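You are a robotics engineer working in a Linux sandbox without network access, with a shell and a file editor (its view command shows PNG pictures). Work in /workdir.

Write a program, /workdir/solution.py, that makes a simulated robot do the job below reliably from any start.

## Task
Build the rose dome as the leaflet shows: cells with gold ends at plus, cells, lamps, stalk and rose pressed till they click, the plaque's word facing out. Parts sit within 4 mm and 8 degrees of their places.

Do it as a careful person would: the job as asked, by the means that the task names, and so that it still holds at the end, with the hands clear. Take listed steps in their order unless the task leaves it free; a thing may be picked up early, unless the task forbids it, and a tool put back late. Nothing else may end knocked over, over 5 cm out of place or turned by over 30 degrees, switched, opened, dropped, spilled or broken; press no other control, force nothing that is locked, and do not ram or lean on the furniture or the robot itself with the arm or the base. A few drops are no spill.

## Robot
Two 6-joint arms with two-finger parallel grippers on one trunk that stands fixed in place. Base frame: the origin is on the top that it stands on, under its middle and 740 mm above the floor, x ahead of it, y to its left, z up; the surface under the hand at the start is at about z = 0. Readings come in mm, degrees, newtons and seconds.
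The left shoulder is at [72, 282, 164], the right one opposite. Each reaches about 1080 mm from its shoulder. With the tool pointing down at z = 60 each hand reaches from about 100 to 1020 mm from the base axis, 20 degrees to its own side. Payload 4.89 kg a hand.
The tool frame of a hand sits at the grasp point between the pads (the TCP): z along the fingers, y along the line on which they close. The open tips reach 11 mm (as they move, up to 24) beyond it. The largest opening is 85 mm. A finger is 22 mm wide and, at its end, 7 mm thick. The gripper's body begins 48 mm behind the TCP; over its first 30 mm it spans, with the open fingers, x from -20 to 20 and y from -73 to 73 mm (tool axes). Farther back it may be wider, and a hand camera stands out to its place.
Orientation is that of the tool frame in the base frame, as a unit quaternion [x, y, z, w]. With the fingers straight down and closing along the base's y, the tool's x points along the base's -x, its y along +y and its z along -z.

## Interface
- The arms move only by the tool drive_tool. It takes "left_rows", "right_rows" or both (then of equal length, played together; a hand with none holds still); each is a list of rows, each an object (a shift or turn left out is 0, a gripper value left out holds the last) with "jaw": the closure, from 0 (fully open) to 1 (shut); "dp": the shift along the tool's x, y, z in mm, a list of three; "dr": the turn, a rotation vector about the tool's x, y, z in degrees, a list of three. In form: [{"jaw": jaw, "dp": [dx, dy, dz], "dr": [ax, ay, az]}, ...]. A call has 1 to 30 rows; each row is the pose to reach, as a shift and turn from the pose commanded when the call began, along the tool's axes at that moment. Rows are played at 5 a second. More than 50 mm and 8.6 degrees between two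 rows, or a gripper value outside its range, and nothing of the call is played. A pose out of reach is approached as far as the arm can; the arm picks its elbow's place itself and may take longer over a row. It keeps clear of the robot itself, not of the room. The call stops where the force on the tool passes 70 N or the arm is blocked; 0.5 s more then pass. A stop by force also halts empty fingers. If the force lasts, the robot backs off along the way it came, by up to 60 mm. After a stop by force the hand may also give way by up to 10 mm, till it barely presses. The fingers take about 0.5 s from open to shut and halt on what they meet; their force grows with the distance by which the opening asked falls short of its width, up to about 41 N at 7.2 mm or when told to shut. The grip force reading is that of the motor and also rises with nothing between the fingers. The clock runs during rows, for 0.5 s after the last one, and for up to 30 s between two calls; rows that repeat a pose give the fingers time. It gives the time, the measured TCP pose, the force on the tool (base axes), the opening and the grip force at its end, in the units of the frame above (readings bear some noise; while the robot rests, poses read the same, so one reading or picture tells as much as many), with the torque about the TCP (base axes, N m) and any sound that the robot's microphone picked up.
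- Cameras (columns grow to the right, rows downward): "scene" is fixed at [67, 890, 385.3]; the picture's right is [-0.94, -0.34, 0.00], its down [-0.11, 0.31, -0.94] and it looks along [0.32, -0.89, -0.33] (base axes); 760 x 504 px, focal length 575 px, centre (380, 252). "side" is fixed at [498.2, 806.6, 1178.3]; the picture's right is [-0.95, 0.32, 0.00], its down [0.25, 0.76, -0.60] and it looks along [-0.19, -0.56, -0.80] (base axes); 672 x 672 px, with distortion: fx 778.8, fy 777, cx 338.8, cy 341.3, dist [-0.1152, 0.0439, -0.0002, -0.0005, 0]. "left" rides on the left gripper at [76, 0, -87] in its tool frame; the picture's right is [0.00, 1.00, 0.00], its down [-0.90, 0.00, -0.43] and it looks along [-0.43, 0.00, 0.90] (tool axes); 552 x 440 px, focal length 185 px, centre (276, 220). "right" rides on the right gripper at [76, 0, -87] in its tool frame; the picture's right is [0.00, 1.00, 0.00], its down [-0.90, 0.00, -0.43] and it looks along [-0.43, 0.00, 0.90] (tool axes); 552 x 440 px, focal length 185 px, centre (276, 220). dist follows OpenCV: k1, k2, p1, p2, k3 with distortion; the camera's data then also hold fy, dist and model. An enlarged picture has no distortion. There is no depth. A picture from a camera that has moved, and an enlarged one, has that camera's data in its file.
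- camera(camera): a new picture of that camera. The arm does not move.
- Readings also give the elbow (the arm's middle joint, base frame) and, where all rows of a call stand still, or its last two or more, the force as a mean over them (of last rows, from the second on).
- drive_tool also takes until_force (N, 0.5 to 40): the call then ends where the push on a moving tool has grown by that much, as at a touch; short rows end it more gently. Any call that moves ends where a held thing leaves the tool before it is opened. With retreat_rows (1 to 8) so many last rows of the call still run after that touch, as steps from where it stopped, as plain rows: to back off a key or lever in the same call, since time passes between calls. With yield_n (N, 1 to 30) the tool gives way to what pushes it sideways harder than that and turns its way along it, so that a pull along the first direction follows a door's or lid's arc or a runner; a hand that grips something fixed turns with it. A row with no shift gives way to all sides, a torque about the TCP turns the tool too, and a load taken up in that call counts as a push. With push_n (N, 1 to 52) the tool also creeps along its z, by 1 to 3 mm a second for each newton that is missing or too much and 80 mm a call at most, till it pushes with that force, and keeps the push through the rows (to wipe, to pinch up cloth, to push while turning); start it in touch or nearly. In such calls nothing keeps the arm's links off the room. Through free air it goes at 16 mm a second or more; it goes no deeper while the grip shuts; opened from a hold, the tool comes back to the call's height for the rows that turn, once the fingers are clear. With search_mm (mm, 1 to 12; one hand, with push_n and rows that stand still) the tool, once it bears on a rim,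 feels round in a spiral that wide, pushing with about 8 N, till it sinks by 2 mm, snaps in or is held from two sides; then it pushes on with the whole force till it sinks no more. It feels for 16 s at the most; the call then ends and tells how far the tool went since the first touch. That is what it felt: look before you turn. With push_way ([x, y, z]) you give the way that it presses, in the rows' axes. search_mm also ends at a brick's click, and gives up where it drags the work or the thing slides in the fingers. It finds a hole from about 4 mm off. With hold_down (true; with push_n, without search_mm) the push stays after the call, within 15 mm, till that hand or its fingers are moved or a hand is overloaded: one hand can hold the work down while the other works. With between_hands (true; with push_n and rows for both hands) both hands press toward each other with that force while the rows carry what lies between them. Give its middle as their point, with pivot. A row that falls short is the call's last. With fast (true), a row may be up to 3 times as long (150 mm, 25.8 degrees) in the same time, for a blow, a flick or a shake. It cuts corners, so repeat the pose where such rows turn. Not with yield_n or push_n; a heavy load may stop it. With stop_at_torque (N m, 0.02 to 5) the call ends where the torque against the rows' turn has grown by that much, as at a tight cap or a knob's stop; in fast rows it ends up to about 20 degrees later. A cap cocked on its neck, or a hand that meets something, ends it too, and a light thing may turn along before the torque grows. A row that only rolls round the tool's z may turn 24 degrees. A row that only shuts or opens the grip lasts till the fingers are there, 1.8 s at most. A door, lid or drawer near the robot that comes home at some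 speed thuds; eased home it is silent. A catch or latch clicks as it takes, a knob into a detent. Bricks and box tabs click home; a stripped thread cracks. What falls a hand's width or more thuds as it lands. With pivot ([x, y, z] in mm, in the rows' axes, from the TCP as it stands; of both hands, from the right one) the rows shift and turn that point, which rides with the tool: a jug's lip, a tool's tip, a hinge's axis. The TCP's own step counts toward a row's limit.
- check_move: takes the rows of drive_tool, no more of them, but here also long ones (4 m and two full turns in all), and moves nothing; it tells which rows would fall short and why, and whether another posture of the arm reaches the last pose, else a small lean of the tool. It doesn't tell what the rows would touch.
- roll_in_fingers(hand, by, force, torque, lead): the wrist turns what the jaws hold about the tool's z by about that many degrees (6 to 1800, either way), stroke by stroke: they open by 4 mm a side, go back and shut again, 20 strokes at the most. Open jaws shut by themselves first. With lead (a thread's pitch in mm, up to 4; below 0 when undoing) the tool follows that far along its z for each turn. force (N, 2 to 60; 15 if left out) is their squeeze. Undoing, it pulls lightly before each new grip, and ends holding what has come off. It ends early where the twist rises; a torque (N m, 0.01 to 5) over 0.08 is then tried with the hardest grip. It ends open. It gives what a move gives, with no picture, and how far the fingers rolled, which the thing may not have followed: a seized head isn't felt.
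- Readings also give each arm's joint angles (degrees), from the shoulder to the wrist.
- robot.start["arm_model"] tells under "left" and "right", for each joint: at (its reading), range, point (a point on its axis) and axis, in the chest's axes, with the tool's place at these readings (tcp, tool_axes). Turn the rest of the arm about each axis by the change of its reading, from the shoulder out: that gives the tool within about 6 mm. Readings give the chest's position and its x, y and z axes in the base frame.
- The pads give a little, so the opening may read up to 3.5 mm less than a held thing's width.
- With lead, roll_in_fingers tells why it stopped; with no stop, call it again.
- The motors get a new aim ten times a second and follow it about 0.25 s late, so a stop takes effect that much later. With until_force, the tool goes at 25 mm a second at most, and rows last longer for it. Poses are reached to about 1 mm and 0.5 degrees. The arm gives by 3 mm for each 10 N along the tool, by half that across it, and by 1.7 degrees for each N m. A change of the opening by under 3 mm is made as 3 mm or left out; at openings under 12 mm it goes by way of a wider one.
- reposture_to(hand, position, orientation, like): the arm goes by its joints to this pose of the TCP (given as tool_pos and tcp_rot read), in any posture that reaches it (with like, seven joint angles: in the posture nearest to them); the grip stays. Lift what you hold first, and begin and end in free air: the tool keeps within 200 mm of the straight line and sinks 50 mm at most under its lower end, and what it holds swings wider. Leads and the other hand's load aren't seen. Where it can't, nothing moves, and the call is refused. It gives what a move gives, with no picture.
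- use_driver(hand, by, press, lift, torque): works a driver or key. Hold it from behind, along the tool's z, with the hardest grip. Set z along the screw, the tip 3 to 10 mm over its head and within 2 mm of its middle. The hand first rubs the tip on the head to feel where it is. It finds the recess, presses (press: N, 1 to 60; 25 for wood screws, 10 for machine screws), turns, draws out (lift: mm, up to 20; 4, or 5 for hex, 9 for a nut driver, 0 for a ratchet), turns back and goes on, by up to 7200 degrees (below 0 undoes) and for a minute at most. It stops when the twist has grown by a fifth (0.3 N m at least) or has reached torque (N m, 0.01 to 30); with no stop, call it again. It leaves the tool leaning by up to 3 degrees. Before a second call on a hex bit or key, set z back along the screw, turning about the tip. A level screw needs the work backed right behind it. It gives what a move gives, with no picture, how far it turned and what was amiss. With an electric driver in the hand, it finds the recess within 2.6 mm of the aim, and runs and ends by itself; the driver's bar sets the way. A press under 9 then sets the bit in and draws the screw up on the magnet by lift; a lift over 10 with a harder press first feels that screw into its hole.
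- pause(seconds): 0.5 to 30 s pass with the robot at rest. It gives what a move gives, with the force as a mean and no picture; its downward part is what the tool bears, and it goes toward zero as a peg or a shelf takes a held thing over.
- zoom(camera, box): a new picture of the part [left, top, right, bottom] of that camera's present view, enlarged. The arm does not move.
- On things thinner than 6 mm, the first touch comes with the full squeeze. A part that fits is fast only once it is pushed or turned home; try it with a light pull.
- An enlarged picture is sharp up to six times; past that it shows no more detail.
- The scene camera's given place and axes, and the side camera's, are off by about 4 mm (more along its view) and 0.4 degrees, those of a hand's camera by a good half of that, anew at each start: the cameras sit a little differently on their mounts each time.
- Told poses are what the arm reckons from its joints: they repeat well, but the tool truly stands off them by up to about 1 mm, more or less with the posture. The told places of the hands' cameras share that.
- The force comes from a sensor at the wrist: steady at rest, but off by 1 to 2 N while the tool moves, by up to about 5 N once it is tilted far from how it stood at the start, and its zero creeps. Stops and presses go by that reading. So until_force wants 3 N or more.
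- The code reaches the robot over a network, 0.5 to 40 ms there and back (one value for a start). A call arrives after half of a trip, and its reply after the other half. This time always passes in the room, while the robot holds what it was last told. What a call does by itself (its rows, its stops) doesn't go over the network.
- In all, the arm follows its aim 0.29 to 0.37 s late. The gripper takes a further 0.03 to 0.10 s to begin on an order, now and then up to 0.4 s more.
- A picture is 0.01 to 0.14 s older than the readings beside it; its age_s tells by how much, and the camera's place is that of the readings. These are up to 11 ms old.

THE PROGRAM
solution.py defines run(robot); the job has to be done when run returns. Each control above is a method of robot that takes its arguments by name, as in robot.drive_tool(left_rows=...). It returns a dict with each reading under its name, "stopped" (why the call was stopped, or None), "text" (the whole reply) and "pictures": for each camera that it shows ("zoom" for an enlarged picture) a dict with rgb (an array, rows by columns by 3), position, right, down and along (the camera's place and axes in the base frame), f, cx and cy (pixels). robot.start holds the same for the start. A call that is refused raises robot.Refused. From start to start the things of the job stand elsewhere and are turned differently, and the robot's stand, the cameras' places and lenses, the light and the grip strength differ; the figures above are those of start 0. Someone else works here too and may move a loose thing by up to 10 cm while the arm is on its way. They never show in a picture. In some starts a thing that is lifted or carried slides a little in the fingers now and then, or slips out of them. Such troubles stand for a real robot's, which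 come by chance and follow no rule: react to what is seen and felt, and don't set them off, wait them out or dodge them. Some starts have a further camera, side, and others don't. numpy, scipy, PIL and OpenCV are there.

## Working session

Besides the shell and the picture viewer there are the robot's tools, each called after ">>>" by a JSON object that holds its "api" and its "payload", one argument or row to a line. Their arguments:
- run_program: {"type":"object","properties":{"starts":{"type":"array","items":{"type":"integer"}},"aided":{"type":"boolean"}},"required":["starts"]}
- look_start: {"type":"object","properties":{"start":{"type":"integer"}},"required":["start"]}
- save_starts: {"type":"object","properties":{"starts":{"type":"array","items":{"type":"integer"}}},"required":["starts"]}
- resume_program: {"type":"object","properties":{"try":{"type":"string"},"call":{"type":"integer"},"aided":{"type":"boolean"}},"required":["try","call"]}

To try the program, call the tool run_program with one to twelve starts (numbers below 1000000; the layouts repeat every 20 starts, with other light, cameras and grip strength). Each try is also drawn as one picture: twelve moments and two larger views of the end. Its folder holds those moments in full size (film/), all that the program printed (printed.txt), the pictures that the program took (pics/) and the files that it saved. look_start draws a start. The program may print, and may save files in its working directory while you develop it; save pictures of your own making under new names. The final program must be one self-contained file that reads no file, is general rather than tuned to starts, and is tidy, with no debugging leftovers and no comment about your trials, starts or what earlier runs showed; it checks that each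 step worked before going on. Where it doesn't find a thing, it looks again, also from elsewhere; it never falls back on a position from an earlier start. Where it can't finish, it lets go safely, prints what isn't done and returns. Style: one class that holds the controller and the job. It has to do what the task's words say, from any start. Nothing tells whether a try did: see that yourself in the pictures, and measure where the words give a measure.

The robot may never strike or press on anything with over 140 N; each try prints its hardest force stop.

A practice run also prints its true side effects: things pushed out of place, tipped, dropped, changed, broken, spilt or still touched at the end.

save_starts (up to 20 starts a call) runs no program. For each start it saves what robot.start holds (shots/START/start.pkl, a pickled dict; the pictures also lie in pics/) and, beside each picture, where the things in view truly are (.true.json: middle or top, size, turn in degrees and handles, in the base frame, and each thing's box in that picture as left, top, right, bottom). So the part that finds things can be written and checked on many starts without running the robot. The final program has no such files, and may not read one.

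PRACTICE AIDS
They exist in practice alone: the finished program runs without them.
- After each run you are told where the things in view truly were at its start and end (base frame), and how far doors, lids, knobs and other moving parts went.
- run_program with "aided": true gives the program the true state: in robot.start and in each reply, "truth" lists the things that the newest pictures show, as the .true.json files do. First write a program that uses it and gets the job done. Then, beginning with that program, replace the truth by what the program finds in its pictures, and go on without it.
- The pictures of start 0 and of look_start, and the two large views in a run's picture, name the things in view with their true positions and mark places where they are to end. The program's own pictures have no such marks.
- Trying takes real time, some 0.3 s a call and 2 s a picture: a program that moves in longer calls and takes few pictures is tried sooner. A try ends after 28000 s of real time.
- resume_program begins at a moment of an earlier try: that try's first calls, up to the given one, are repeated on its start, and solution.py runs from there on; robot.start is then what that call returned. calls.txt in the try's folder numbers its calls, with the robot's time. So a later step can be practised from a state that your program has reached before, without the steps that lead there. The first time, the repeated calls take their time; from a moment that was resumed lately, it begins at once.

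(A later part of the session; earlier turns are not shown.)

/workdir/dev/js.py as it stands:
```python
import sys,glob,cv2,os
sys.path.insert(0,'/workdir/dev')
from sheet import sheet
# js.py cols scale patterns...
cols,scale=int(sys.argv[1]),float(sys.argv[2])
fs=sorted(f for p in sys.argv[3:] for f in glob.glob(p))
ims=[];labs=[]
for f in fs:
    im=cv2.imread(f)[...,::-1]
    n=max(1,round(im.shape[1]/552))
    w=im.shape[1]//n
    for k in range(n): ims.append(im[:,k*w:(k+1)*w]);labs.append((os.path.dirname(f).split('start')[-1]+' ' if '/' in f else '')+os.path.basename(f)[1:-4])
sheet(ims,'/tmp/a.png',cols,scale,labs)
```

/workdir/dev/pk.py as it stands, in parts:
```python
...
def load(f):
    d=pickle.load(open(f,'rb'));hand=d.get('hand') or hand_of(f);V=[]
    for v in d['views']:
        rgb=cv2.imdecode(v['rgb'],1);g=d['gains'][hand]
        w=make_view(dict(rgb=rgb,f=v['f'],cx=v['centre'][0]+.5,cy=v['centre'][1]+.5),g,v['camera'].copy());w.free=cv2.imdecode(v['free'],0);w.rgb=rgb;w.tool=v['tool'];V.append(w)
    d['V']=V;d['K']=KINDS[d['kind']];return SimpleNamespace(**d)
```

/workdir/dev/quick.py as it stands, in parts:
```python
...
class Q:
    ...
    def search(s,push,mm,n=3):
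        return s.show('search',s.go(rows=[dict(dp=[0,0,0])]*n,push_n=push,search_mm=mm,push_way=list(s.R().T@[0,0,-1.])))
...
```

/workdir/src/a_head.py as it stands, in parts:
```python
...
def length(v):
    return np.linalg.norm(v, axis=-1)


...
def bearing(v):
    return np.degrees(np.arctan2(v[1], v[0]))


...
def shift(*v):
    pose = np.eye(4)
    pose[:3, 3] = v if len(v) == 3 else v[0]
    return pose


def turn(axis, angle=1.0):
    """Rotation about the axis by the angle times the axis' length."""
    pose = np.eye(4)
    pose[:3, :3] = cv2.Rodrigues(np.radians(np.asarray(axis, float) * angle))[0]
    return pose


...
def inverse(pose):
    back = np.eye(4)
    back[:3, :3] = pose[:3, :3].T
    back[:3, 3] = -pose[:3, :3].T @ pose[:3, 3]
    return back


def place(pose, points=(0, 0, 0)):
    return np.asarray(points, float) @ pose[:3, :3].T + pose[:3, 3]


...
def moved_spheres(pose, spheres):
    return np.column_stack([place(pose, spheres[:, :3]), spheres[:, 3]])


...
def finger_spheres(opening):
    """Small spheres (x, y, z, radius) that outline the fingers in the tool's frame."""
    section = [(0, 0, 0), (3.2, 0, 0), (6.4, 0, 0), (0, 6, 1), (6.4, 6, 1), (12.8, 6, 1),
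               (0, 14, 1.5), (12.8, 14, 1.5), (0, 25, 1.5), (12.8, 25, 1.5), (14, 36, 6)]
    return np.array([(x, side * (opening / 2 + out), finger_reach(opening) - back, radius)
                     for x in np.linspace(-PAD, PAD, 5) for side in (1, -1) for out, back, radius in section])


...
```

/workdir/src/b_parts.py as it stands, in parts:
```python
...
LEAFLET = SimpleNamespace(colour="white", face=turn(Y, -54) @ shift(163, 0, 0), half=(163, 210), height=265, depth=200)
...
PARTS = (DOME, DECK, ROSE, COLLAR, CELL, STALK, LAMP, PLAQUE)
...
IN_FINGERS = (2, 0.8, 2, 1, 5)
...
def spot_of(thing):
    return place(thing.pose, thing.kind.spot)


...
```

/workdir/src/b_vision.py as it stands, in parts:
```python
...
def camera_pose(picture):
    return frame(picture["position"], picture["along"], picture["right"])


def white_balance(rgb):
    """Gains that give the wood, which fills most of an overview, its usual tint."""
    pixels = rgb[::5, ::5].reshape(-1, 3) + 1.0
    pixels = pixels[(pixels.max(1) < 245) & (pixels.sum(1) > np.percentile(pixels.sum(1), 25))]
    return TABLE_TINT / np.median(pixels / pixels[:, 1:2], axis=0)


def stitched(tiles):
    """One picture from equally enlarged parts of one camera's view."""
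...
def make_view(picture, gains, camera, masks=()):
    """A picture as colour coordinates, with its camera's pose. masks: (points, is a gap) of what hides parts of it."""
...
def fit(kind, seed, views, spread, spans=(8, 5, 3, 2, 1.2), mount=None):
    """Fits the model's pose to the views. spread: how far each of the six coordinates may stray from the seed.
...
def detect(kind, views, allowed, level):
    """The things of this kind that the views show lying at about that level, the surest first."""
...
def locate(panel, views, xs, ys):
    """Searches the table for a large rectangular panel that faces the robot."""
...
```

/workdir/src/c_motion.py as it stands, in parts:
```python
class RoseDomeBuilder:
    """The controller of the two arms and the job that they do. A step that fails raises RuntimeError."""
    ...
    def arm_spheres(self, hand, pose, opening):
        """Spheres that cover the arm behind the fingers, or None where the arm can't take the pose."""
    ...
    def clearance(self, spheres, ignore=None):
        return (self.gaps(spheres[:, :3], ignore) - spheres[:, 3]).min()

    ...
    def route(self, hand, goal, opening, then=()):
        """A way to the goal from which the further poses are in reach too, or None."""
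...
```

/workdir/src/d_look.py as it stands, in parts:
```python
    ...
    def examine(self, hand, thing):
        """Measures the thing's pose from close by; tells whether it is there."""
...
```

View /workdir/runs/059_start301/film.png

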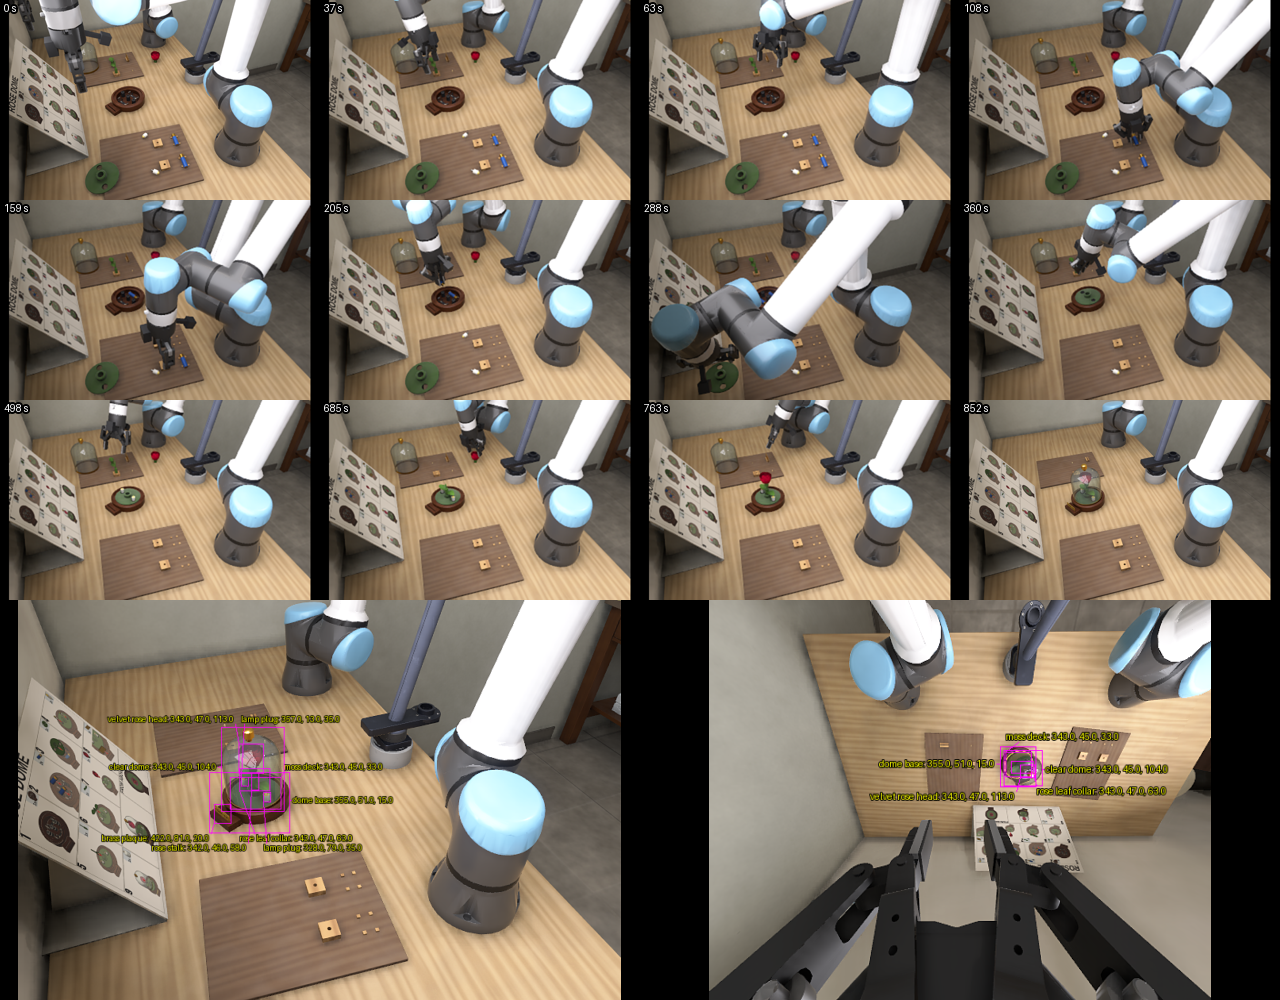

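```bash
cd /workdir/runs/059_start301; awk '$2>200 && $2<560' calls.txt | grep -v check_move | awk '{printf "%s:%s%s ", $1,$2,substr($4,1,1)}'; echo; ls pics | grep zoom.png | head -1; ls pics | grep -c png; grep -E "^#|->" ../060_start301/log.txt | sed -n '1,60p' | cut -c1-150
```

```text
159:205.2d 160:205.2z 162:207.1d 163:207.1z 164:207.1z 165:208.1d 166:209.3d 167:210.5d 168:213.6d 169:214.5d 170:215.5d 171:217.1d 172:219.7d 173:219.7z 174:219.7z 176:221.3d 177:222.9d 178:227.1d 179:228.3d 180:229.4d 181:230.6d 182:231.6d 183:233.0d 184:235.8d 186:241.4d 188:244.2d 189:244.2z 190:244.2z 191:244.2z 192:244.2z 194:249.8d 195:249.8z 197:251.8d 198:251.8z 200:255.8d 201:255.8z 202:257.4d 203:259.4d 205:263.6d 206:263.6z 207:263.6z 208:263.6z 209:263.7z 211:268.6d 212:270.0d 213:272.0d 215:276.0d 216:276.0z 217:276.0z 218:276.0z 219:276.0z 221:281.7d 222:281.7z 224:284.1d 225:284.1z 227:288.1d 228:288.1z 232:294.3d 233:296.1d 234:296.1z 235:298.1d 236:300.6d 237:302.2d 238:304.4d 241:310.1d 242:311.5d 243:311.5z 245:313.3d 246:313.3z 247:313.4z 248:314.4d 249:315.9d 250:317.2d 251:319.9d 252:320.9d 253:322.4d 254:325.0d 255:325.0z 256:325.1z 258:329.3d 259:329.3z 260:329.3z 261:329.3z 262:329.3z 264:333.8d 265:333.8z 267:336.4d 268:336.4z 270:340.5d 271:340.5z 275:345.9d 276:345.9z 277:347.9d 278:350.5d 279:352.1d 280:354.3d 283:360.1d 284:360.9d 285:360.9z 287:362.6d 288:362.6z 289:362.7z 290:363.7d 291:365.1d 292:366.3d 293:368.3d 294:369.5d 295:370.7d 296:371.9d 297:373.1d 298:374.2d 299:375.4d 300:376.6d 301:377.8d 302:379.8d 303:382.4d 304:382.4z 305:382.4z 307:386.6d 308:386.6z 309:386.6z 310:386.6z 311:386.6z 313:391.2d 314:391.2z 316:393.8d 317:393.8z 319:397.8d 320:397.8z 323:403.3d 324:403.3z 325:405.3d 326:407.9d 327:409.4d 328:411.6d 333:418.0d 334:419.8d 335:421.6d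 336:422.5d 337:424.1d 338:426.9d 340:430.7d 341:430.7z 342:430.7z 343:430.7z 344:430.7z 346:435.1d 347:435.1z 349:437.1d 350:437.1z 352:441.1d 353:441.1z 357:447.5d 358:447.5z 359:449.5d 360:452.0d 361:453.6d 362:455.8d 365:460.5d 366:460.5z 368:462.3d 369:462.3z 370:462.4z 371:463.4d 372:464.8d 373:466.0d 374:468.2d 375:469.4d 376:470.6d 377:471.8d 378:473.0d 379:474.1d 380:475.3d 381:476.5d 382:477.7d 383:479.3d 384:481.9d 385:481.9z 386:481.9z 388:487.1d 390:489.9d 391:489.9z 392:489.9z 393:489.9z 394:489.9z 396:492.0d 398:495.6d 399:495.6z 401:497.6d 402:497.6z 404:501.7d 405:501.7z 409:506.3d 410:506.3z 411:508.3d 412:511.1d 413:512.6d 414:514.8d 417:517.7d 418:517.7z 420:519.5d 421:519.5z 422:519.5z 423:520.5d 424:522.1d 425:523.4d 426:525.0d 427:526.5d 428:528.7d 429:529.9d 430:531.1d 431:532.2d 432:533.4d 433:534.6d 434:535.8d 435:535.8z 436:537.2d 437:539.2d 438:541.8d 439:541.8z 440:541.8z 442:543.2d 443:544.8d 444:548.4d 445:549.6d 446:550.8d 447:552.0d 448:554.7d 449:557.5d 450:558.7d 
006_zoom.png
176
#16 t14 r9 find_wall
  -> wall -725
#17 t14 r11 update_things left 
  -> deck[517 373   9]0.92 cell[251 331  12]0.79 cell[261 421  11]0.74 stalk[261 418  34]0.69 lamp[359 419  12]0.84 lamp[344 267  11]0.81
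#17 t14 r13 update_things right 
  -> dome[ 475 -271  159]0.58 deck[517 373   9]0.92 rose[ 124 -211   36]0.76 collar[ 346 -266   14]0.85 cell[251 331  12]0.79 cell[261 421  11]0.74 st
#17 t14 r15 calibrate right
#30 t42 r31 calibrate left
#44 t69 r45 fetch cell
#50 t74 r49 update_things left 
  -> dome[ 475 -271  159]0.58 deck[513 371  11]0.91 rose[ 124 -211   36]0.76 collar[ 346 -266   14]0.85 cell[247 330  12]0.82 cell[257 420  12]0.75 st
#72 t92 r63 direct_grasp left cell  
  -> price 3.7 open 26 tilt 8 az 84
#74 t92 r65 pick left cell cell
#82 t111 r76 insert left 
#97 t129 r94 leave left
#98 t131 r95 let_go left 
#101 t136 r99 secure cell
#103 t136 r100 press_from_above left cell
#111 t148 r109 let_go left 0
#114 t153 r113 fetch cell
#120 t157 r116 update_things left 
  -> dome[ 475 -271  159]0.58 deck[514 371  11]0.91 rose[ 124 -211   36]0.76 collar[ 346 -266   14]0.85 cell[257 420  12]0.75 stalk[ 348 -156   34]0.7
#140 t177 r132 direct_grasp left cell  
#140 t177 r133 direct_grasp right cell  
  -> price 3.4 open 26 tilt 8 az 84
#144 t186 r139 pick right cell cell
#152 t202 r150 insert right 
#164 t216 r166 leave right
#165 t218 r168 let_go right 
#168 t223 r172 secure cell
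#170 t223 r172 press_from_above right cell
#177 t234 r180 let_go right 0
#180 t238 r184 fetch deck
#188 t247 r191 update_things left 
  -> dome[ 475 -271  159]0.58 deck[513 372  11]0.91 rose[ 124 -211   36]0.76 collar[ 346 -266   14]0.85 stalk[ 348 -156   34]0.77 lamp[355 419  12]0.8
#199 t260 r201 direct_grasp left deck  
  -> price 0.8 open 42 tilt 9 az 93
#201 t260 r202 pick left deck deck
#209 t276 r213 insert left 
#222 t292 r231 leave left
#222 t292 r231 let_go left 40
#225 t297 r235 secure deck
#227 t297 r236 fetch lamp
#233 t301 r240 update_things left 
  -> dome[ 475 -271  159]0.58 rose[ 124 -211   36]0.76 collar[ 346 -266   14]0.85 stalk[ 348 -156   34]0.77 lamp[355 419  12]0.82 lamp[340 266  11]0.8
#242 t312 r252 direct_grasp left lamp  
  -> price 2.5 open 26 tilt 62 az 29
#244 t312 r254 pick left lamp lamp
#251 t326 r262 insert left 
#273 t352 r291 leave left
#273 t352 r291 let_go left 22
#276 t357 r296 secure lamp
#278 t357 r296 fetch lamp
#284 t361 r301 update_things left 
  -> dome[ 475 -271  159]0.58 rose[ 124 -211   36]0.76 collar[ 346 -266   14]0.85 stalk[ 348 -156   34]0.77 lamp[355 418  12]0.85 plaque[ 265 -270   2
#293 t373 r310 direct_grasp left lamp  
#293 t373 r310 direct_grasp right lamp  
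#293 t373 r311 direct_grasp left lamp  7
#293 t373 r311 direct_grasp right lamp  7
```

```bash
cd /workdir; cat > solution.py <<'EOF'
import numpy as np, cv2
def run(robot):
    r = robot.start
    print({k: r.get(k) for k in ("time", "left_tool_pos", "left_tcp_rot", "left_contact_force", "left_ft_torque", "left_width", "left_joint angles", "left_elbow", "right_tool_pos", "heard", "stopped")})
    for c in ("scene", "side", "left"):
        try:
            r = robot.camera(camera=c)
        except Exception as e:
            continue
    print(c, [(t["name"], t["centre"], t["tilt"]) for t in r.get("truth", []) if t["name"] in ("dome base", "moss deck")])
EOF
ls runs/059_start301/pics | grep png | tr '\n' ' ' | cut -c1-900
```

```text
000_left.png 000_right.png 000_scene.png 000_side.png 006_zoom.png 007_zoom.png 008_zoom.png 009_zoom.png 015_zoom.png 016_zoom.png 017_zoom.png 018_zoom.png 019_zoom.png 025_zoom.png 029_zoom.png 033_zoom.png 037_zoom.png 043_zoom.png 047_zoom.png 051_zoom.png 055_zoom.png 058_zoom.png 059_zoom.png 060_zoom.png 061_zoom.png 065_zoom.png 075_zoom.png 086_zoom.png 093_zoom.png 104_zoom.png 107_zoom.png 108_zoom.png 119_zoom.png 120_zoom.png 136_zoom.png 137_zoom.png 138_zoom.png 139_zoom.png 143_zoom.png 152_zoom.png 161_zoom.png 176_zoom.png 186_zoom.png 189_zoom.png 190_zoom.png 200_zoom.png 201_zoom.png 218_zoom.png 219_zoom.png 220_zoom.png 221_zoom.png 224_zoom.png 227_zoom.png 230_zoom.png 236_zoom.png 237_zoom.png 238_zoom.png 239_zoom.png 247_zoom.png 248_zoom.png 249_zoom.png 250_zoom.png 253_zoom.png 256_zoom.png 260_zoom.png 266_zoom.png 276_zoom.png 279_zoom.png 280_zoom.png 2
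```

>>> {"api": "resume_program", "payload": {
  "try": "059_start301",
  "call": 211,
  "aided": true
}}

```text
start 301: the program ran to its end; ended at 269 s after 3 calls; force stops 1, the hardest at 70 N; side effects: dome leaflet is still touched; picture: runs/064_start301/film.png
truly, at the start (base frame, mm): dome base middle [354.0, 51.0, 15.0], turned 114.0 degrees; moss deck middle [514.0, 370.0, 17.0], turned -87.0 degrees; rose leaf collar middle [343.0, -262.0, 17.0], turned -92.0 degrees; brass plaque middle [263.0, -265.0, 22.0], turned -92.0 degrees; clear dome middle [471.0, -268.0, 88.0], turned -132.0 degrees; battery cell middle [256.0, 410.0, 15.0], turned -96.0 degrees; battery cell middle [246.0, 320.0, 15.0], turned -96.0 degrees; lamp plug middle [356.0, 414.0, 15.0], turned -137.0 degrees; lamp plug middle [337.0, 262.0, 15.0], turned 119.0 degrees; rose stalk middle [346.0, -152.0, 48.0], turned -92.0 degrees; velvet rose head middle [126.0, -207.0, 27.0], turned -137.0 degrees; rose dome leaflet middle [640.0, 66.0, 133.0], turned -89.0 degrees; rose dome parts board middle [359.0, 353.0, 10.0], turned -96.0 degrees; rose dome trimmings board middle [369.0, -228.0, 11.0], turned -92.0 degrees
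truly, at the end (base frame, mm): dome base middle [354.0, 51.0, 15.0], turned 114.0 degrees; moss deck middle [574.0, 340.0, 9.0], turned -89.0 degrees; rose leaf collar middle [343.0, -262.0, 17.0], turned -92.0 degrees; brass plaque middle [263.0, -265.0, 22.0], turned -92.0 degrees; clear dome middle [471.0, -268.0, 88.0], turned -132.0 degrees; battery cell middle [368.0, 57.0, 14.0], turned 114.0 degrees; battery cell middle [316.0, 34.0, 13.0], turned 114.0 degrees; lamp plug middle [356.0, 414.0, 15.0], turned -137.0 degrees; lamp plug middle [337.0, 262.0, 15.0], turned 119.0 degrees; rose stalk middle [346.0, -152.0, 48.0], turned -92.0 degrees; velvet rose head middle [126.0, -207.0, 27.0], turned -137.0 degrees; rose dome leaflet middle [648.0, 70.0, 133.0], turned -92.0 degrees; rose dome parts board middle [359.0, 353.0, 10.0], turned -96.0 degrees
{'time': 268.6, 'left_tool_pos': [626.8, 329.8, 169.8], 'left_tcp_rot': [-0.156, 0.988, -0.005, 0.0], 'left_contact_force': [-0.1, 0.9, 0.8], 'left_ft_torque': [-0.08, 0.03, -0.01], 'left_width': 85.1, 'left_joint angles': [-4.7, 13.9, 0.0, 101.0, 114.9, 89.4, 13.2], 'left_elbow': [162.0, 421.0, 577.1], 'right_tool_pos': [249.6, -200.4, 649.3], 'heard': None, 'stopped': 'stopped in row 17 (left hand): the force on the tool passed its limit at 70 N (the readings are from after the stop); the commanded pose is now the measured one'}
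left [('dome base', [354.0, 51.0, 15.0], 0), ('moss deck', [574.0, 340.0, 9.0], 0)]
```

View /workdir/runs/064_start301/film.png

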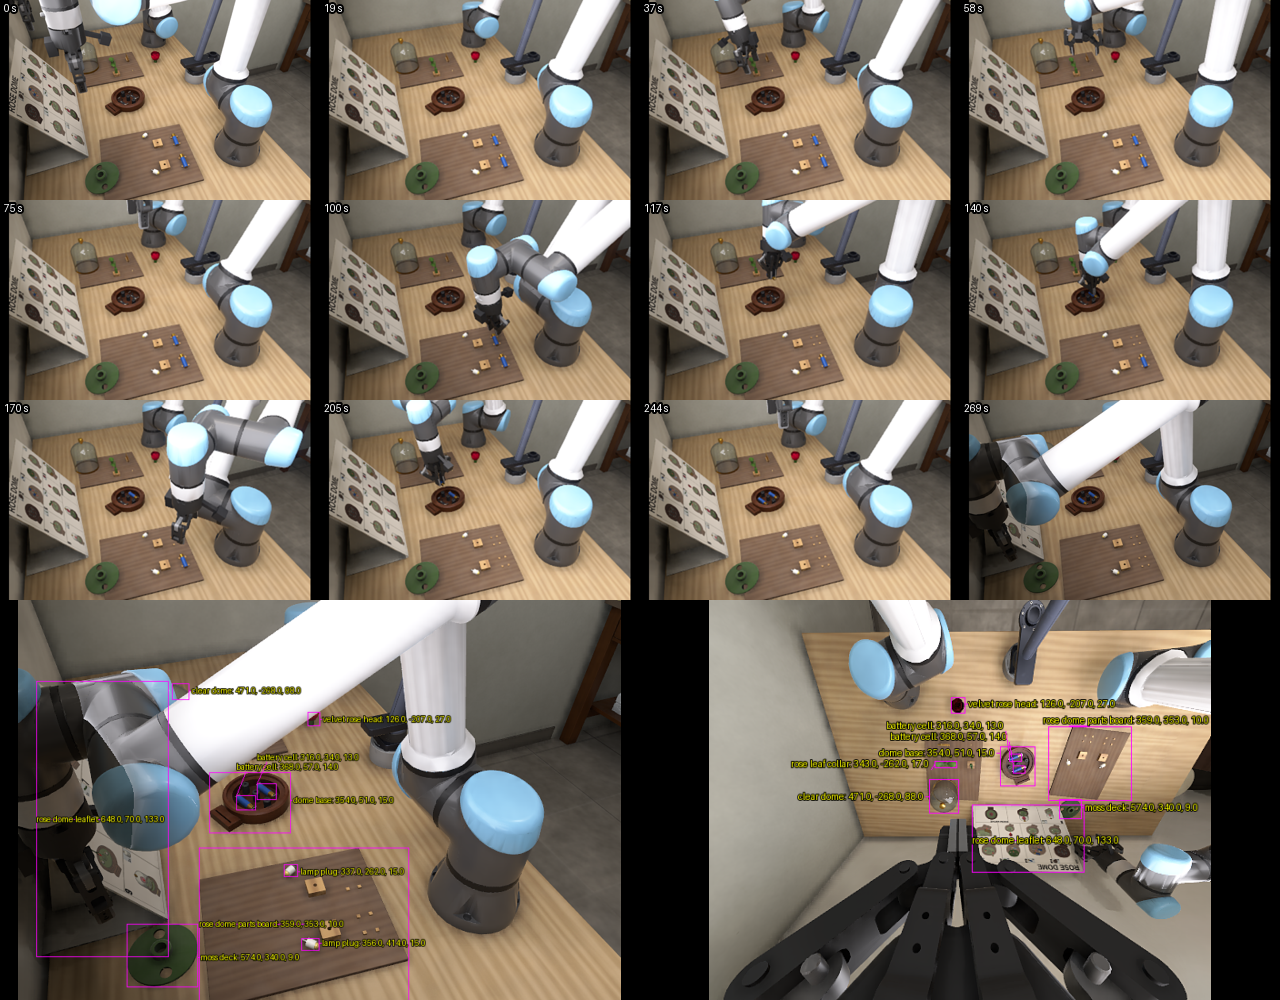

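```bash
cd /workdir; cat runs/059_start301/pics/006_zoom.json; echo; cat > /tmp/lf.py <<'EOF'
import glob,json,os,sys,pickle
exec(''.join(open('/workdir/src/'+f).read() for f in 'a_head.py b_vision.py b_parts.py c_motion.py d_look.py e_job.py'.split()))
np.set_printoptions(precision=1,suppress=True,linewidth=200)
def truth(n):
    D={}
    for f in glob.glob('/workdir/shots/%d/pics/*true.json'%n):
        T=json.load(open(f)); T=T if isinstance(T,list) else T.get('things',T)
        for t in T: D[t['name']]=t
    return D
def pic(f):
    j=json.load(open(f[:-3]+'json')); j['rgb']=cv2.imread(f)[...,::-1].copy(); return j
def views_of(run):
    fs=sorted(glob.glob(run+'/pics/0*_zoom.png'))[:8]
    if len(fs)<8 or int(os.path.basename(fs[0])[:3])>10: return None
    out=[]
    for k in (0,4):
        p=stitched([pic(f) for f in fs[k:k+4]]); out.append(make_view(p,white_balance(p['rgb']),camera_pose(p))); out[-1].rgb=p['rgb']
    return out
if __name__=='__main__':
    print(truth(1)['rose dome leaflet'])
    seen=set()
    for run in sorted(glob.glob('/workdir/runs/0[3-6]*'),reverse=True):
        n=int(run.split('start')[-1])
        if n in seen: continue
        try: V=views_of(run)
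        except Exception as e: print(run,e); continue
        if not V: continue
        seen.add(n); t=truth(n%20)['rose dome leaflet']
        L=locate(LEAFLET,V,np.arange(400,700,6),np.arange(-250,250,6))
        T=shift(*t['centre'][:2],0)@turn(Z,t['yaw']+90)@shift(-96,0,0)
        D=inverse(T)@L
        print(n,n%20,place(T),'err',place(D),'yaw %.1f'%bearing(D[:3,0]),flush=True)
        if len(seen)>=24: break
EOF
python3 /tmp/lf.py
```

```text
{"position": [265.1, 269.4, 537.8], "right": [0.0013, 1.0, 0.0019], "down": [0.9029, -0.002, 0.4299], "along": [0.4299, 0.0012, -0.9029], "f": 646.0, "cx": 548.4, "cy": 768.3, "age_s": 0.042}
{'name': 'rose dome leaflet', 'centre': [640.0, 66.0, 133.0], 'size': [420.0, 193.0, 265.0], 'yaw': -89.0, 'tilt': 0, 'foot_top_z': [0.0, 265.0], 'box': [0, 145, 324, 319]}
304 4 [534.  33.   0.] err [ 4. -1.  0.] yaw 0.0
301 1 [544.   64.3   0. ] err [0.  3.7 0. ] yaw -1.0
305 5 [489. -45.   0.] err [ 1. -1.  0.] yaw 0.0
303 3 [536.1 -13.4   0. ] err [ 1.8 -2.7  0. ] yaw 1.0
302 2 [540.  57.   0.] err [ 4. -1.  0.] yaw 0.0
300 0 [533.  70.   0.] err [-1. -2.  0.] yaw 0.0
214 14 [495.   8.   0.] err [1. 0. 0.] yaw 0.0
212 12 [540.   -9.3   0. ] err [ 4.  -0.6  0. ] yaw 1.0
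205 5 [489. -45.   0.] err [ 1. -1.  0.] yaw 0.0
219 19 [489. -45.   0.] err [ 1. -1.  0.] yaw 0.0
209 9 [539. 105.   0.] err [-1.  5.  0.] yaw 0.0
200 0 [533.  70.   0.] err [ 5. -2.  0.] yaw 0.0
217 17 [541.  19.   0.] err [3. 1. 0.] yaw 0.0
213 13 [539.    4.7   0. ] err [4.9 3.4 0. ] yaw 1.0
210 10 [534.   32.3   0. ] err [-2.  -0.3  0. ] yaw -1.0
206 6 [495.  -43.7   0. ] err [ 0.9 -2.3  0. ] yaw -1.0
244 4 [534.  33.   0.] err [-2.  5.  0.] yaw 0.0
234 14 [495.   8.   0.] err [1. 0. 0.] yaw 0.0
226 6 [495.  -43.7   0. ] err [ 0.9 -2.3  0. ] yaw -1.0
225 5 [489. -45.   0.] err [ 1. -1.  0.] yaw 0.0
147 7 [539.   5.   0.] err [-1.  9.  0.] yaw 0.0
146 6 [495.  -43.7   0. ] err [ 0.9 -2.3  0. ] yaw -1.0
145 5 [489. -45.   0.] err [ 7. -1.  0.] yaw 0.0
143 3 [536.1 -13.4   0. ] err [8.1 3.1 0. ] yaw 1.0
```

```bash
cd /workdir; cat > /tmp/lf2.py <<'EOF'
import sys; sys.argv=['x']
src=open('/tmp/lf.py').read().split("if __name__")[0]; exec(src)
run='/workdir/runs/059_start301'
st=pickle.load(open('/workdir/shots/1/start.pkl','rb'))
b=RoseDomeBuilder(SimpleNamespace(start=st,Refused=Exception,check_move=lambda **k:dict(text="every row is in reach")))
V=views_of(run); b.leaflet=locate(LEAFLET,V,np.arange(400,700,6),np.arange(-250,250,6)); b.wall=-725
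for ks in ((218,219,220,221),(236,237,238,239),(247,248,249,250)):
    p=stitched([pic(run+'/pics/%03d_zoom.png'%k) for k in ks]); v=make_view(p,white_balance(p['rgb']),camera_pose(p))
    F=detect(DECK,[v],b.on_table,4); print(ks,place(v.camera),[(spot_of(t),t.score) for t in F])
    if ks[0]==236: deck=F[0]; cam=camera_pose(p)
b.aim['left']=cam@inverse(b.mount['left']); print(place(b.aim['left']))
b.loose=[deck]; b.park=lambda h:None
def travel(hand,pose,opening=None):
    r=b.route(hand,pose,85); print('goal',place(pose))
    T=shift(640,66,0)@turn(Z,1)@shift(-96,0,0); L=b.leaflet
    last=b.aim[hand]
    for i,q in enumerate(r):
        sp=lambda q: np.vstack([b.arm_spheres(hand,q,85),moved_spheres(q,finger_spheres(85))])
        b.leaflet=L; c=b.clearance(sp(q)); b.leaflet=T; print(i+1,place(q),'yaw %.0f'%bearing(-q[:3,0]),'%.1f true %.1f'%(c,b.clearance(sp(q))))
    raise SystemExit
b.travel=travel
b.examine('left',deck)
EOF
python3 /tmp/lf2.py; python3 - <<'EOF'
import cv2,numpy as np
a=cv2.imread('/workdir/runs/064_start301/pics/'+sorted(f for f in __import__('os').listdir('/workdir/runs/064_start301/pics') if f.endswith('left.png'))[-1])
b=cv2.imread('/workdir/runs/064_start301/pics/'+sorted(f for f in __import__('os').listdir('/workdir/runs/064_start301/pics') if f.endswith('scene.png'))[-1])
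cv2.imwrite('/tmp/a.png',np.hstack([cv2.resize(a,None,fx=504/440,fy=504/440)[:504],b]))
EOF
```

```text
(218, 219, 220, 221) [265.5 270.  538.2] [(array([515.9, 372.2,   8.6]), np.float64(0.902617956190226))]
(236, 237, 238, 239) [323.  120.5 507.9] [(array([575.7, 340.5,   5. ]), np.float64(0.8743739168761401))]
(247, 248, 249, 250) [326.2 118.2 507.7] [(array([575.3, 339.9,   5.5]), np.float64(0.8221058474924992))]
[399.1 119.5 420. ]
goal [646.6 367.3 108.1]
1 [416.2 127.3 403.4] yaw 1 268.4 true 261.3
2 [433.3 136.  386.8] yaw 2 251.3 true 244.0
3 [450.2 145.5 370.3] yaw 3 234.4 true 227.0
4 [466.9 155.9 353.7] yaw 5 217.7 true 210.1
5 [483.3 167.2 337.1] yaw 6 201.3 true 193.5
6 [499.5 179.4 320.5] yaw 7 185.2 true 177.2
7 [515.3 192.4 303.9] yaw 8 169.5 true 161.2
8 [530.8 206.3 287.3] yaw 10 154.1 true 145.6
9 [545.8 221.  270.8] yaw 11 139.2 true 130.4
10 [560.4 236.5 254.2] yaw 12 117.6 true 110.9
11 [574.6 252.9 237.6] yaw 13 95.6 true 88.7
12 [588.1 270.1 221. ] yaw 15 74.0 true 66.9
13 [601.1 288.  204.4] yaw 16 53.0 true 45.6
14 [613.5 306.7 187.8] yaw 17 32.4 true 24.8
15 [625.2 326.2 171.3] yaw 19 12.4 true 5.4
16 [636.3 346.4 154.7] yaw 20 11.1 true 10.5
17 [646.6 367.3 138.1] yaw 21 18.8 true 20.3
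18 [646.6 367.3 108.1] yaw 21 18.8 true 20.3
```

View /tmp/a.png

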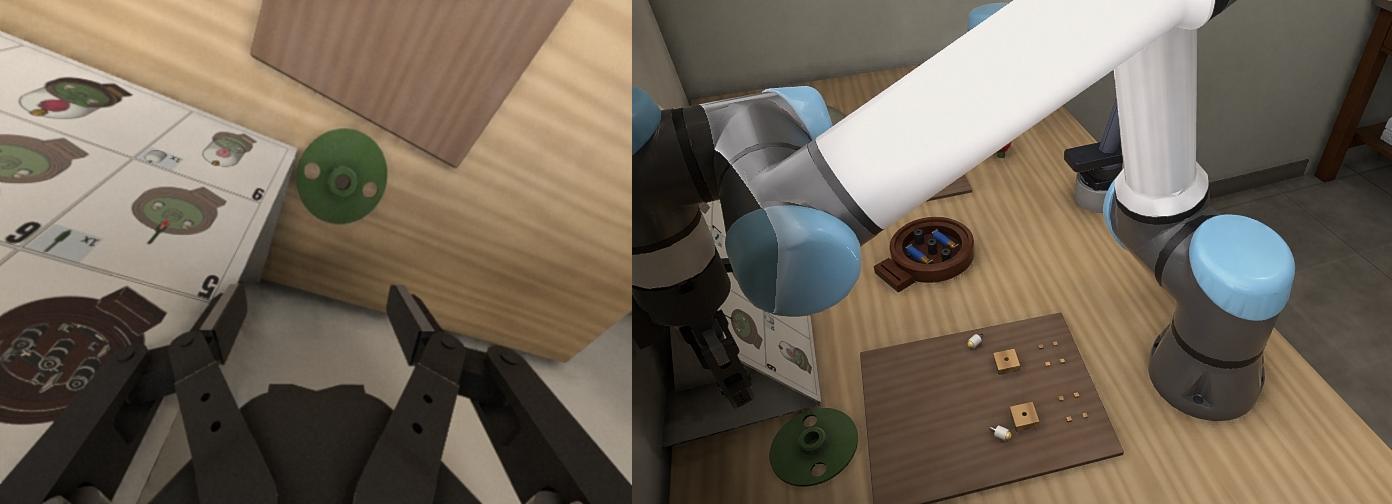

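```bash
cd /workdir; python3 - <<'EOF'
import re,glob,numpy as np,collections
S=collections.defaultdict(list)
for f in sorted(glob.glob('runs/0[4-6]*/log.txt')):
    for l in open(f):
        m=re.search(r'#(\d+) check_grip (\w+) sup ([\d.]+) moved \[([^\]]*)\] \[([^\]]*)\].*?err \[([^\]]*)\] tilt ([\d.]+)/(\d+)',l)
        if m: S[m[2]].append((float(m[3]),np.linalg.norm(np.array(m[4].split(),float)),np.linalg.norm(np.array(m[6].split(),float)),abs(float(m[7])-float(m[8])),f[5:-8]+'#'+m[1]))
for k,v in S.items():
    a=np.array([x[:4] for x in v]); print(k,len(v),'sup pct',np.percentile(a[:,0],[0,2,10,50,90]).round(2),'moved',np.percentile(a[:,1],[50,90,98,100]).round(1),'err',np.percentile(a[:,2],[50,90,98,100]).round(1))
    for x in sorted(v,key=lambda x:x[0])[:4]: print('     low',x[0],round(x[1],1),round(x[2],1),round(x[3],1),x[4])
    for x in sorted(v,key=lambda x:-x[2])[:3]: print('     err',x[0],round(x[1],1),round(x[2],1),round(x[3],1),x[4])
EOF
ls runs/060_start304/*check_grip* | head -30; du -sh runs; df -h /workdir | tail -1
```

```text
cell 93 sup pct [0.47 0.56 0.63 0.69 0.73] moved [0.5 0.8 1.3 1.6] err [0.9 1.5 1.8 1.9]
     low 0.47 1.0 1.3 39.7 045_start97#289
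     low 0.55 0.2 0.4 77.6 048_start117#86
     low 0.56 0.3 1.2 86.7 055_start219#84
     low 0.59 0.4 0.8 86.4 048_start118#152
     err 0.65 0.4 1.9 87.5 055_start200#153
     err 0.67 0.6 1.9 79.7 050_start125#76
     err 0.72 1.3 1.7 78.0 052_start143#86
deck 93 sup pct [0.66 0.78 0.83 0.87 0.91] moved [0.4 0.6 0.9 3.5] err [0.8 1.4 1.5 1.7]
     low 0.66 0.6 1.3 0.8 044_start78#692
     low 0.7 0.6 0.7 1.0 044_start78#659
     low 0.79 0.2 1.0 0.2 044_start70#916
     low 0.79 0.4 1.0 0.9 044_start70#1068
     err 0.87 0.4 1.7 0.7 040_start47#208
     err 0.87 0.9 1.7 0.0 055_start200#230
     err 0.88 0.6 1.5 0.9 052_start147#198
lamp 139 sup pct [0.42 0.47 0.56 0.65 0.75] moved [0.3 0.6 0.8 1. ] err [0.8 1.3 1.6 1.9]
     low 0.42 0.3 1.0 0.9 040_start47#254
     low 0.45 0.1 0.5 0.8 045_start96#639
     low 0.46 0.2 1.0 0.5 052_start147#244
     low 0.47 0.1 0.2 2.7 040_start47#266
     err 0.7 0.2 1.9 0.6 049_start125#517
     err 0.6 0.2 1.6 1.8 041_start63#401
     err 0.71 0.3 1.6 0.7 049_start123#767
stalk 60 sup pct [0.35 0.35 0.43 0.7  0.81] moved [0.6 1.  1.4 1.5] err [0.9 1.5 1.6 1.7]
     low 0.35 0.8 0.8 0.6 040_start47#367
     low 0.35 0.7 1.1 0.7 040_start55#379
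     low 0.37 0.2 1.0 0.8 040_start47#378
     low 0.37 1.3 1.5 0.6 040_start52#391
     err 0.76 0.4 1.7 0.4 048_start117#448
     err 0.68 1.0 1.6 1.1 041_start62#457
     err 0.41 1.4 1.6 1.6 040_start44#398
collar 45 sup pct [0.42 0.44 0.46 0.76 0.89] moved [0.5 1.1 1.2 1.3] err [0.9 1.5 1.6 1.8]
     low 0.42 0.6 1.0 1.5 040_start52#439
     low 0.44 0.1 0.6 0.6 040_start47#427
     low 0.44 0.5 1.6 1.7 048_start117#499
     low 0.45 0.5 1.6 0.0 040_start52#588
     err 0.84 0.5 1.8 0.5 052_start140#438
     err 0.45 0.5 1.6 0.0 040_start52#588
     err 0.44 0.5 1.6 1.7 048_start117#499
rose 57 sup pct [0.03 0.09 0.56 0.74 0.83] moved [0.4 0.8 1.3 2.1] err [ 0.9  6.8 13.6 15.5]
     low 0.03 0.2 14.2 23.4 050_start122#675
     low 0.09 0.1 15.5 26.8 050_start122#678
     low 0.13 0.4 6.5 5.8 050_start122#663
     low 0.28 0.5 7.3 7.6 050_start122#660
     err 0.09 0.1 15.5 26.8 050_start122#678
     err 0.03 0.2 14.2 23.4 050_start122#675
     err 0.74 0.5 8.6 26.6 044_start76#853
plaque 57 sup pct [0.08 0.5  0.71 0.94 0.99] moved [0.5 0.9 1.2 1.4] err [1.  2.7 4.5 5. ]
     low 0.08 0.2 1.4 0.4 041_start65#582
     low 0.49 0.5 0.6 174.2 050_start125#734
     low 0.58 0.2 0.9 0.3 052_start145#545
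     low 0.64 0.2 0.4 174.3 049_start125#1616
     err 0.95 0.2 5.0 16.0 053_start244#155
     err 0.92 0.6 4.6 13.1 053_start244#188
     err 0.99 0.3 4.0 12.1 053_start244#193
dome 48 sup pct [0.52 0.64 0.69 0.76 0.82] moved [0.9 1.5 3.3 4.1] err [1.1 1.8 3.4 3.6]
     low 0.52 0.3 1.0 0.4 052_start147#553
     low 0.65 0.6 0.6 0.8 045_start81#1408
     low 0.66 0.4 1.1 0.2 045_start97#1288
     low 0.67 1.0 0.6 0.2 048_start116#556
     err 0.8 4.1 3.6 0.9 050_start122#1294
     err 0.84 1.0 3.4 0.3 050_start122#1327
     err 0.73 3.3 2.4 0.3 050_start122#1261
runs/060_start304/k0079_check_grip_cell.pkl
runs/060_start304/k0157_check_grip_cell.pkl
runs/060_start304/k0214_check_grip_deck.pkl
runs/060_start304/k0260_check_grip_lamp.pkl
runs/060_start304/k0349_check_grip_lamp.pkl
runs/060_start304/k0396_check_grip_stalk.pkl
runs/060_start304/k0456_check_grip_collar.pkl
runs/060_start304/k0498_check_grip_rose.pkl
runs/060_start304/k0549_check_grip_plaque.pkl
runs/060_start304/k0592_check_grip_dome.pkl
runs/060_start304/v0079_check_grip_cell.jpg
runs/060_start304/v0157_check_grip_cell.jpg
runs/060_start304/v0214_check_grip_deck.jpg
runs/060_start304/v0260_check_grip_lamp.jpg
runs/060_start304/v0349_check_grip_lamp.jpg
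runs/060_start304/v0396_check_grip_stalk.jpg
runs/060_start304/v0456_check_grip_collar.jpg
runs/060_start304/v0498_check_grip_rose.jpg
runs/060_start304/v0549_check_grip_plaque.jpg
runs/060_start304/v0592_check_grip_dome.jpg
13G	runs
/dev/vda        252G   14G   68G  18% /
```

```bash
cd /workdir; cat > /tmp/sl.py <<'EOF'
import glob,pickle,sys,collections
exec(''.join(open('/workdir/src/'+f).read() for f in 'a_head.py b_vision.py b_parts.py'.split()))
np.set_printoptions(precision=2,suppress=True,linewidth=200)
K={k.name:k for k in PARTS}
def load(f):
    d=pickle.load(open(f,'rb')); v=d['views'][0]
    view=make_view(dict(rgb=cv2.imdecode(v['rgb'],1),f=v['f'],cx=v['centre'][0]+.5,cy=v['centre'][1]+.5),d['gains'][d['hand']],v['camera'])
    view.free=cv2.imdecode(v['free'],0); view.rgb=cv2.imdecode(v['rgb'],1); view.tool=v['tool']
    return d,view
if __name__=='__main__':
  for name in ('stalk','collar','dome','deck','lamp','rose','plaque','cell'):
    R=[]
    for f in sorted(glob.glob('/workdir/runs/0[4-6]*/k*_check_grip_%s.pkl'%name))[-45:]:
        d,view=load(f); kind=K[name]; down=-view.tool[2,:3]*(1,0,1)
        s=[];mv=[]
        for slide in (0,6,12,18,24,30,36):
            p,sup,_=fit(kind,shift(slide*down)@d['seed'],[view],(*IN_FINGERS,kind.swivel),(6,4,2,1.2)); s.append(sup); mv.append(length(place(p)-place(d['pose'])))
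        wrong=max([x for x,m in zip(s,mv) if m>2.5] or [0])
        R.append((s[0],wrong,wrong-s[0],f))
    a=np.array([r[:3] for r in R]); print(name,len(R),'nominal',np.percentile(a[:,0],[0,10,50]),'wrong',np.percentile(a[:,1],[50,90,100]),'wrong-nominal',np.percentile(a[:,2],[50,90,100]),max(R,key=lambda r:r[2])[3][13:],flush=True)
EOF
python3 /tmp/sl.py; python3 dev/js.py 4 0.6 'runs/060_start304/v*check_grip*'
```

```text
stalk 45 nominal [0.52 0.62 0.74] wrong [0.74 0.81 0.93] wrong-nominal [-0.02  0.12  0.19] /052_start140/k0378_check_grip_stalk.pklTraceback (most recent call last):
  File "/tmp/sl.py", line 14, in <module>
    d,view=load(f); kind=K[name]; down=-view.tool[2,:3]*(1,0,1)
           ~~~~^^^
  File "/tmp/sl.py", line 7, in load
    view=make_view(dict(rgb=cv2.imdecode(v['rgb'],1),f=v['f'],cx=v['centre'][0]+.5,cy=v['centre'][1]+.5),d['gains'][d['hand']],v['camera'])
                                                                                                                    ~^^^^^^^^
KeyError: 'hand'
```

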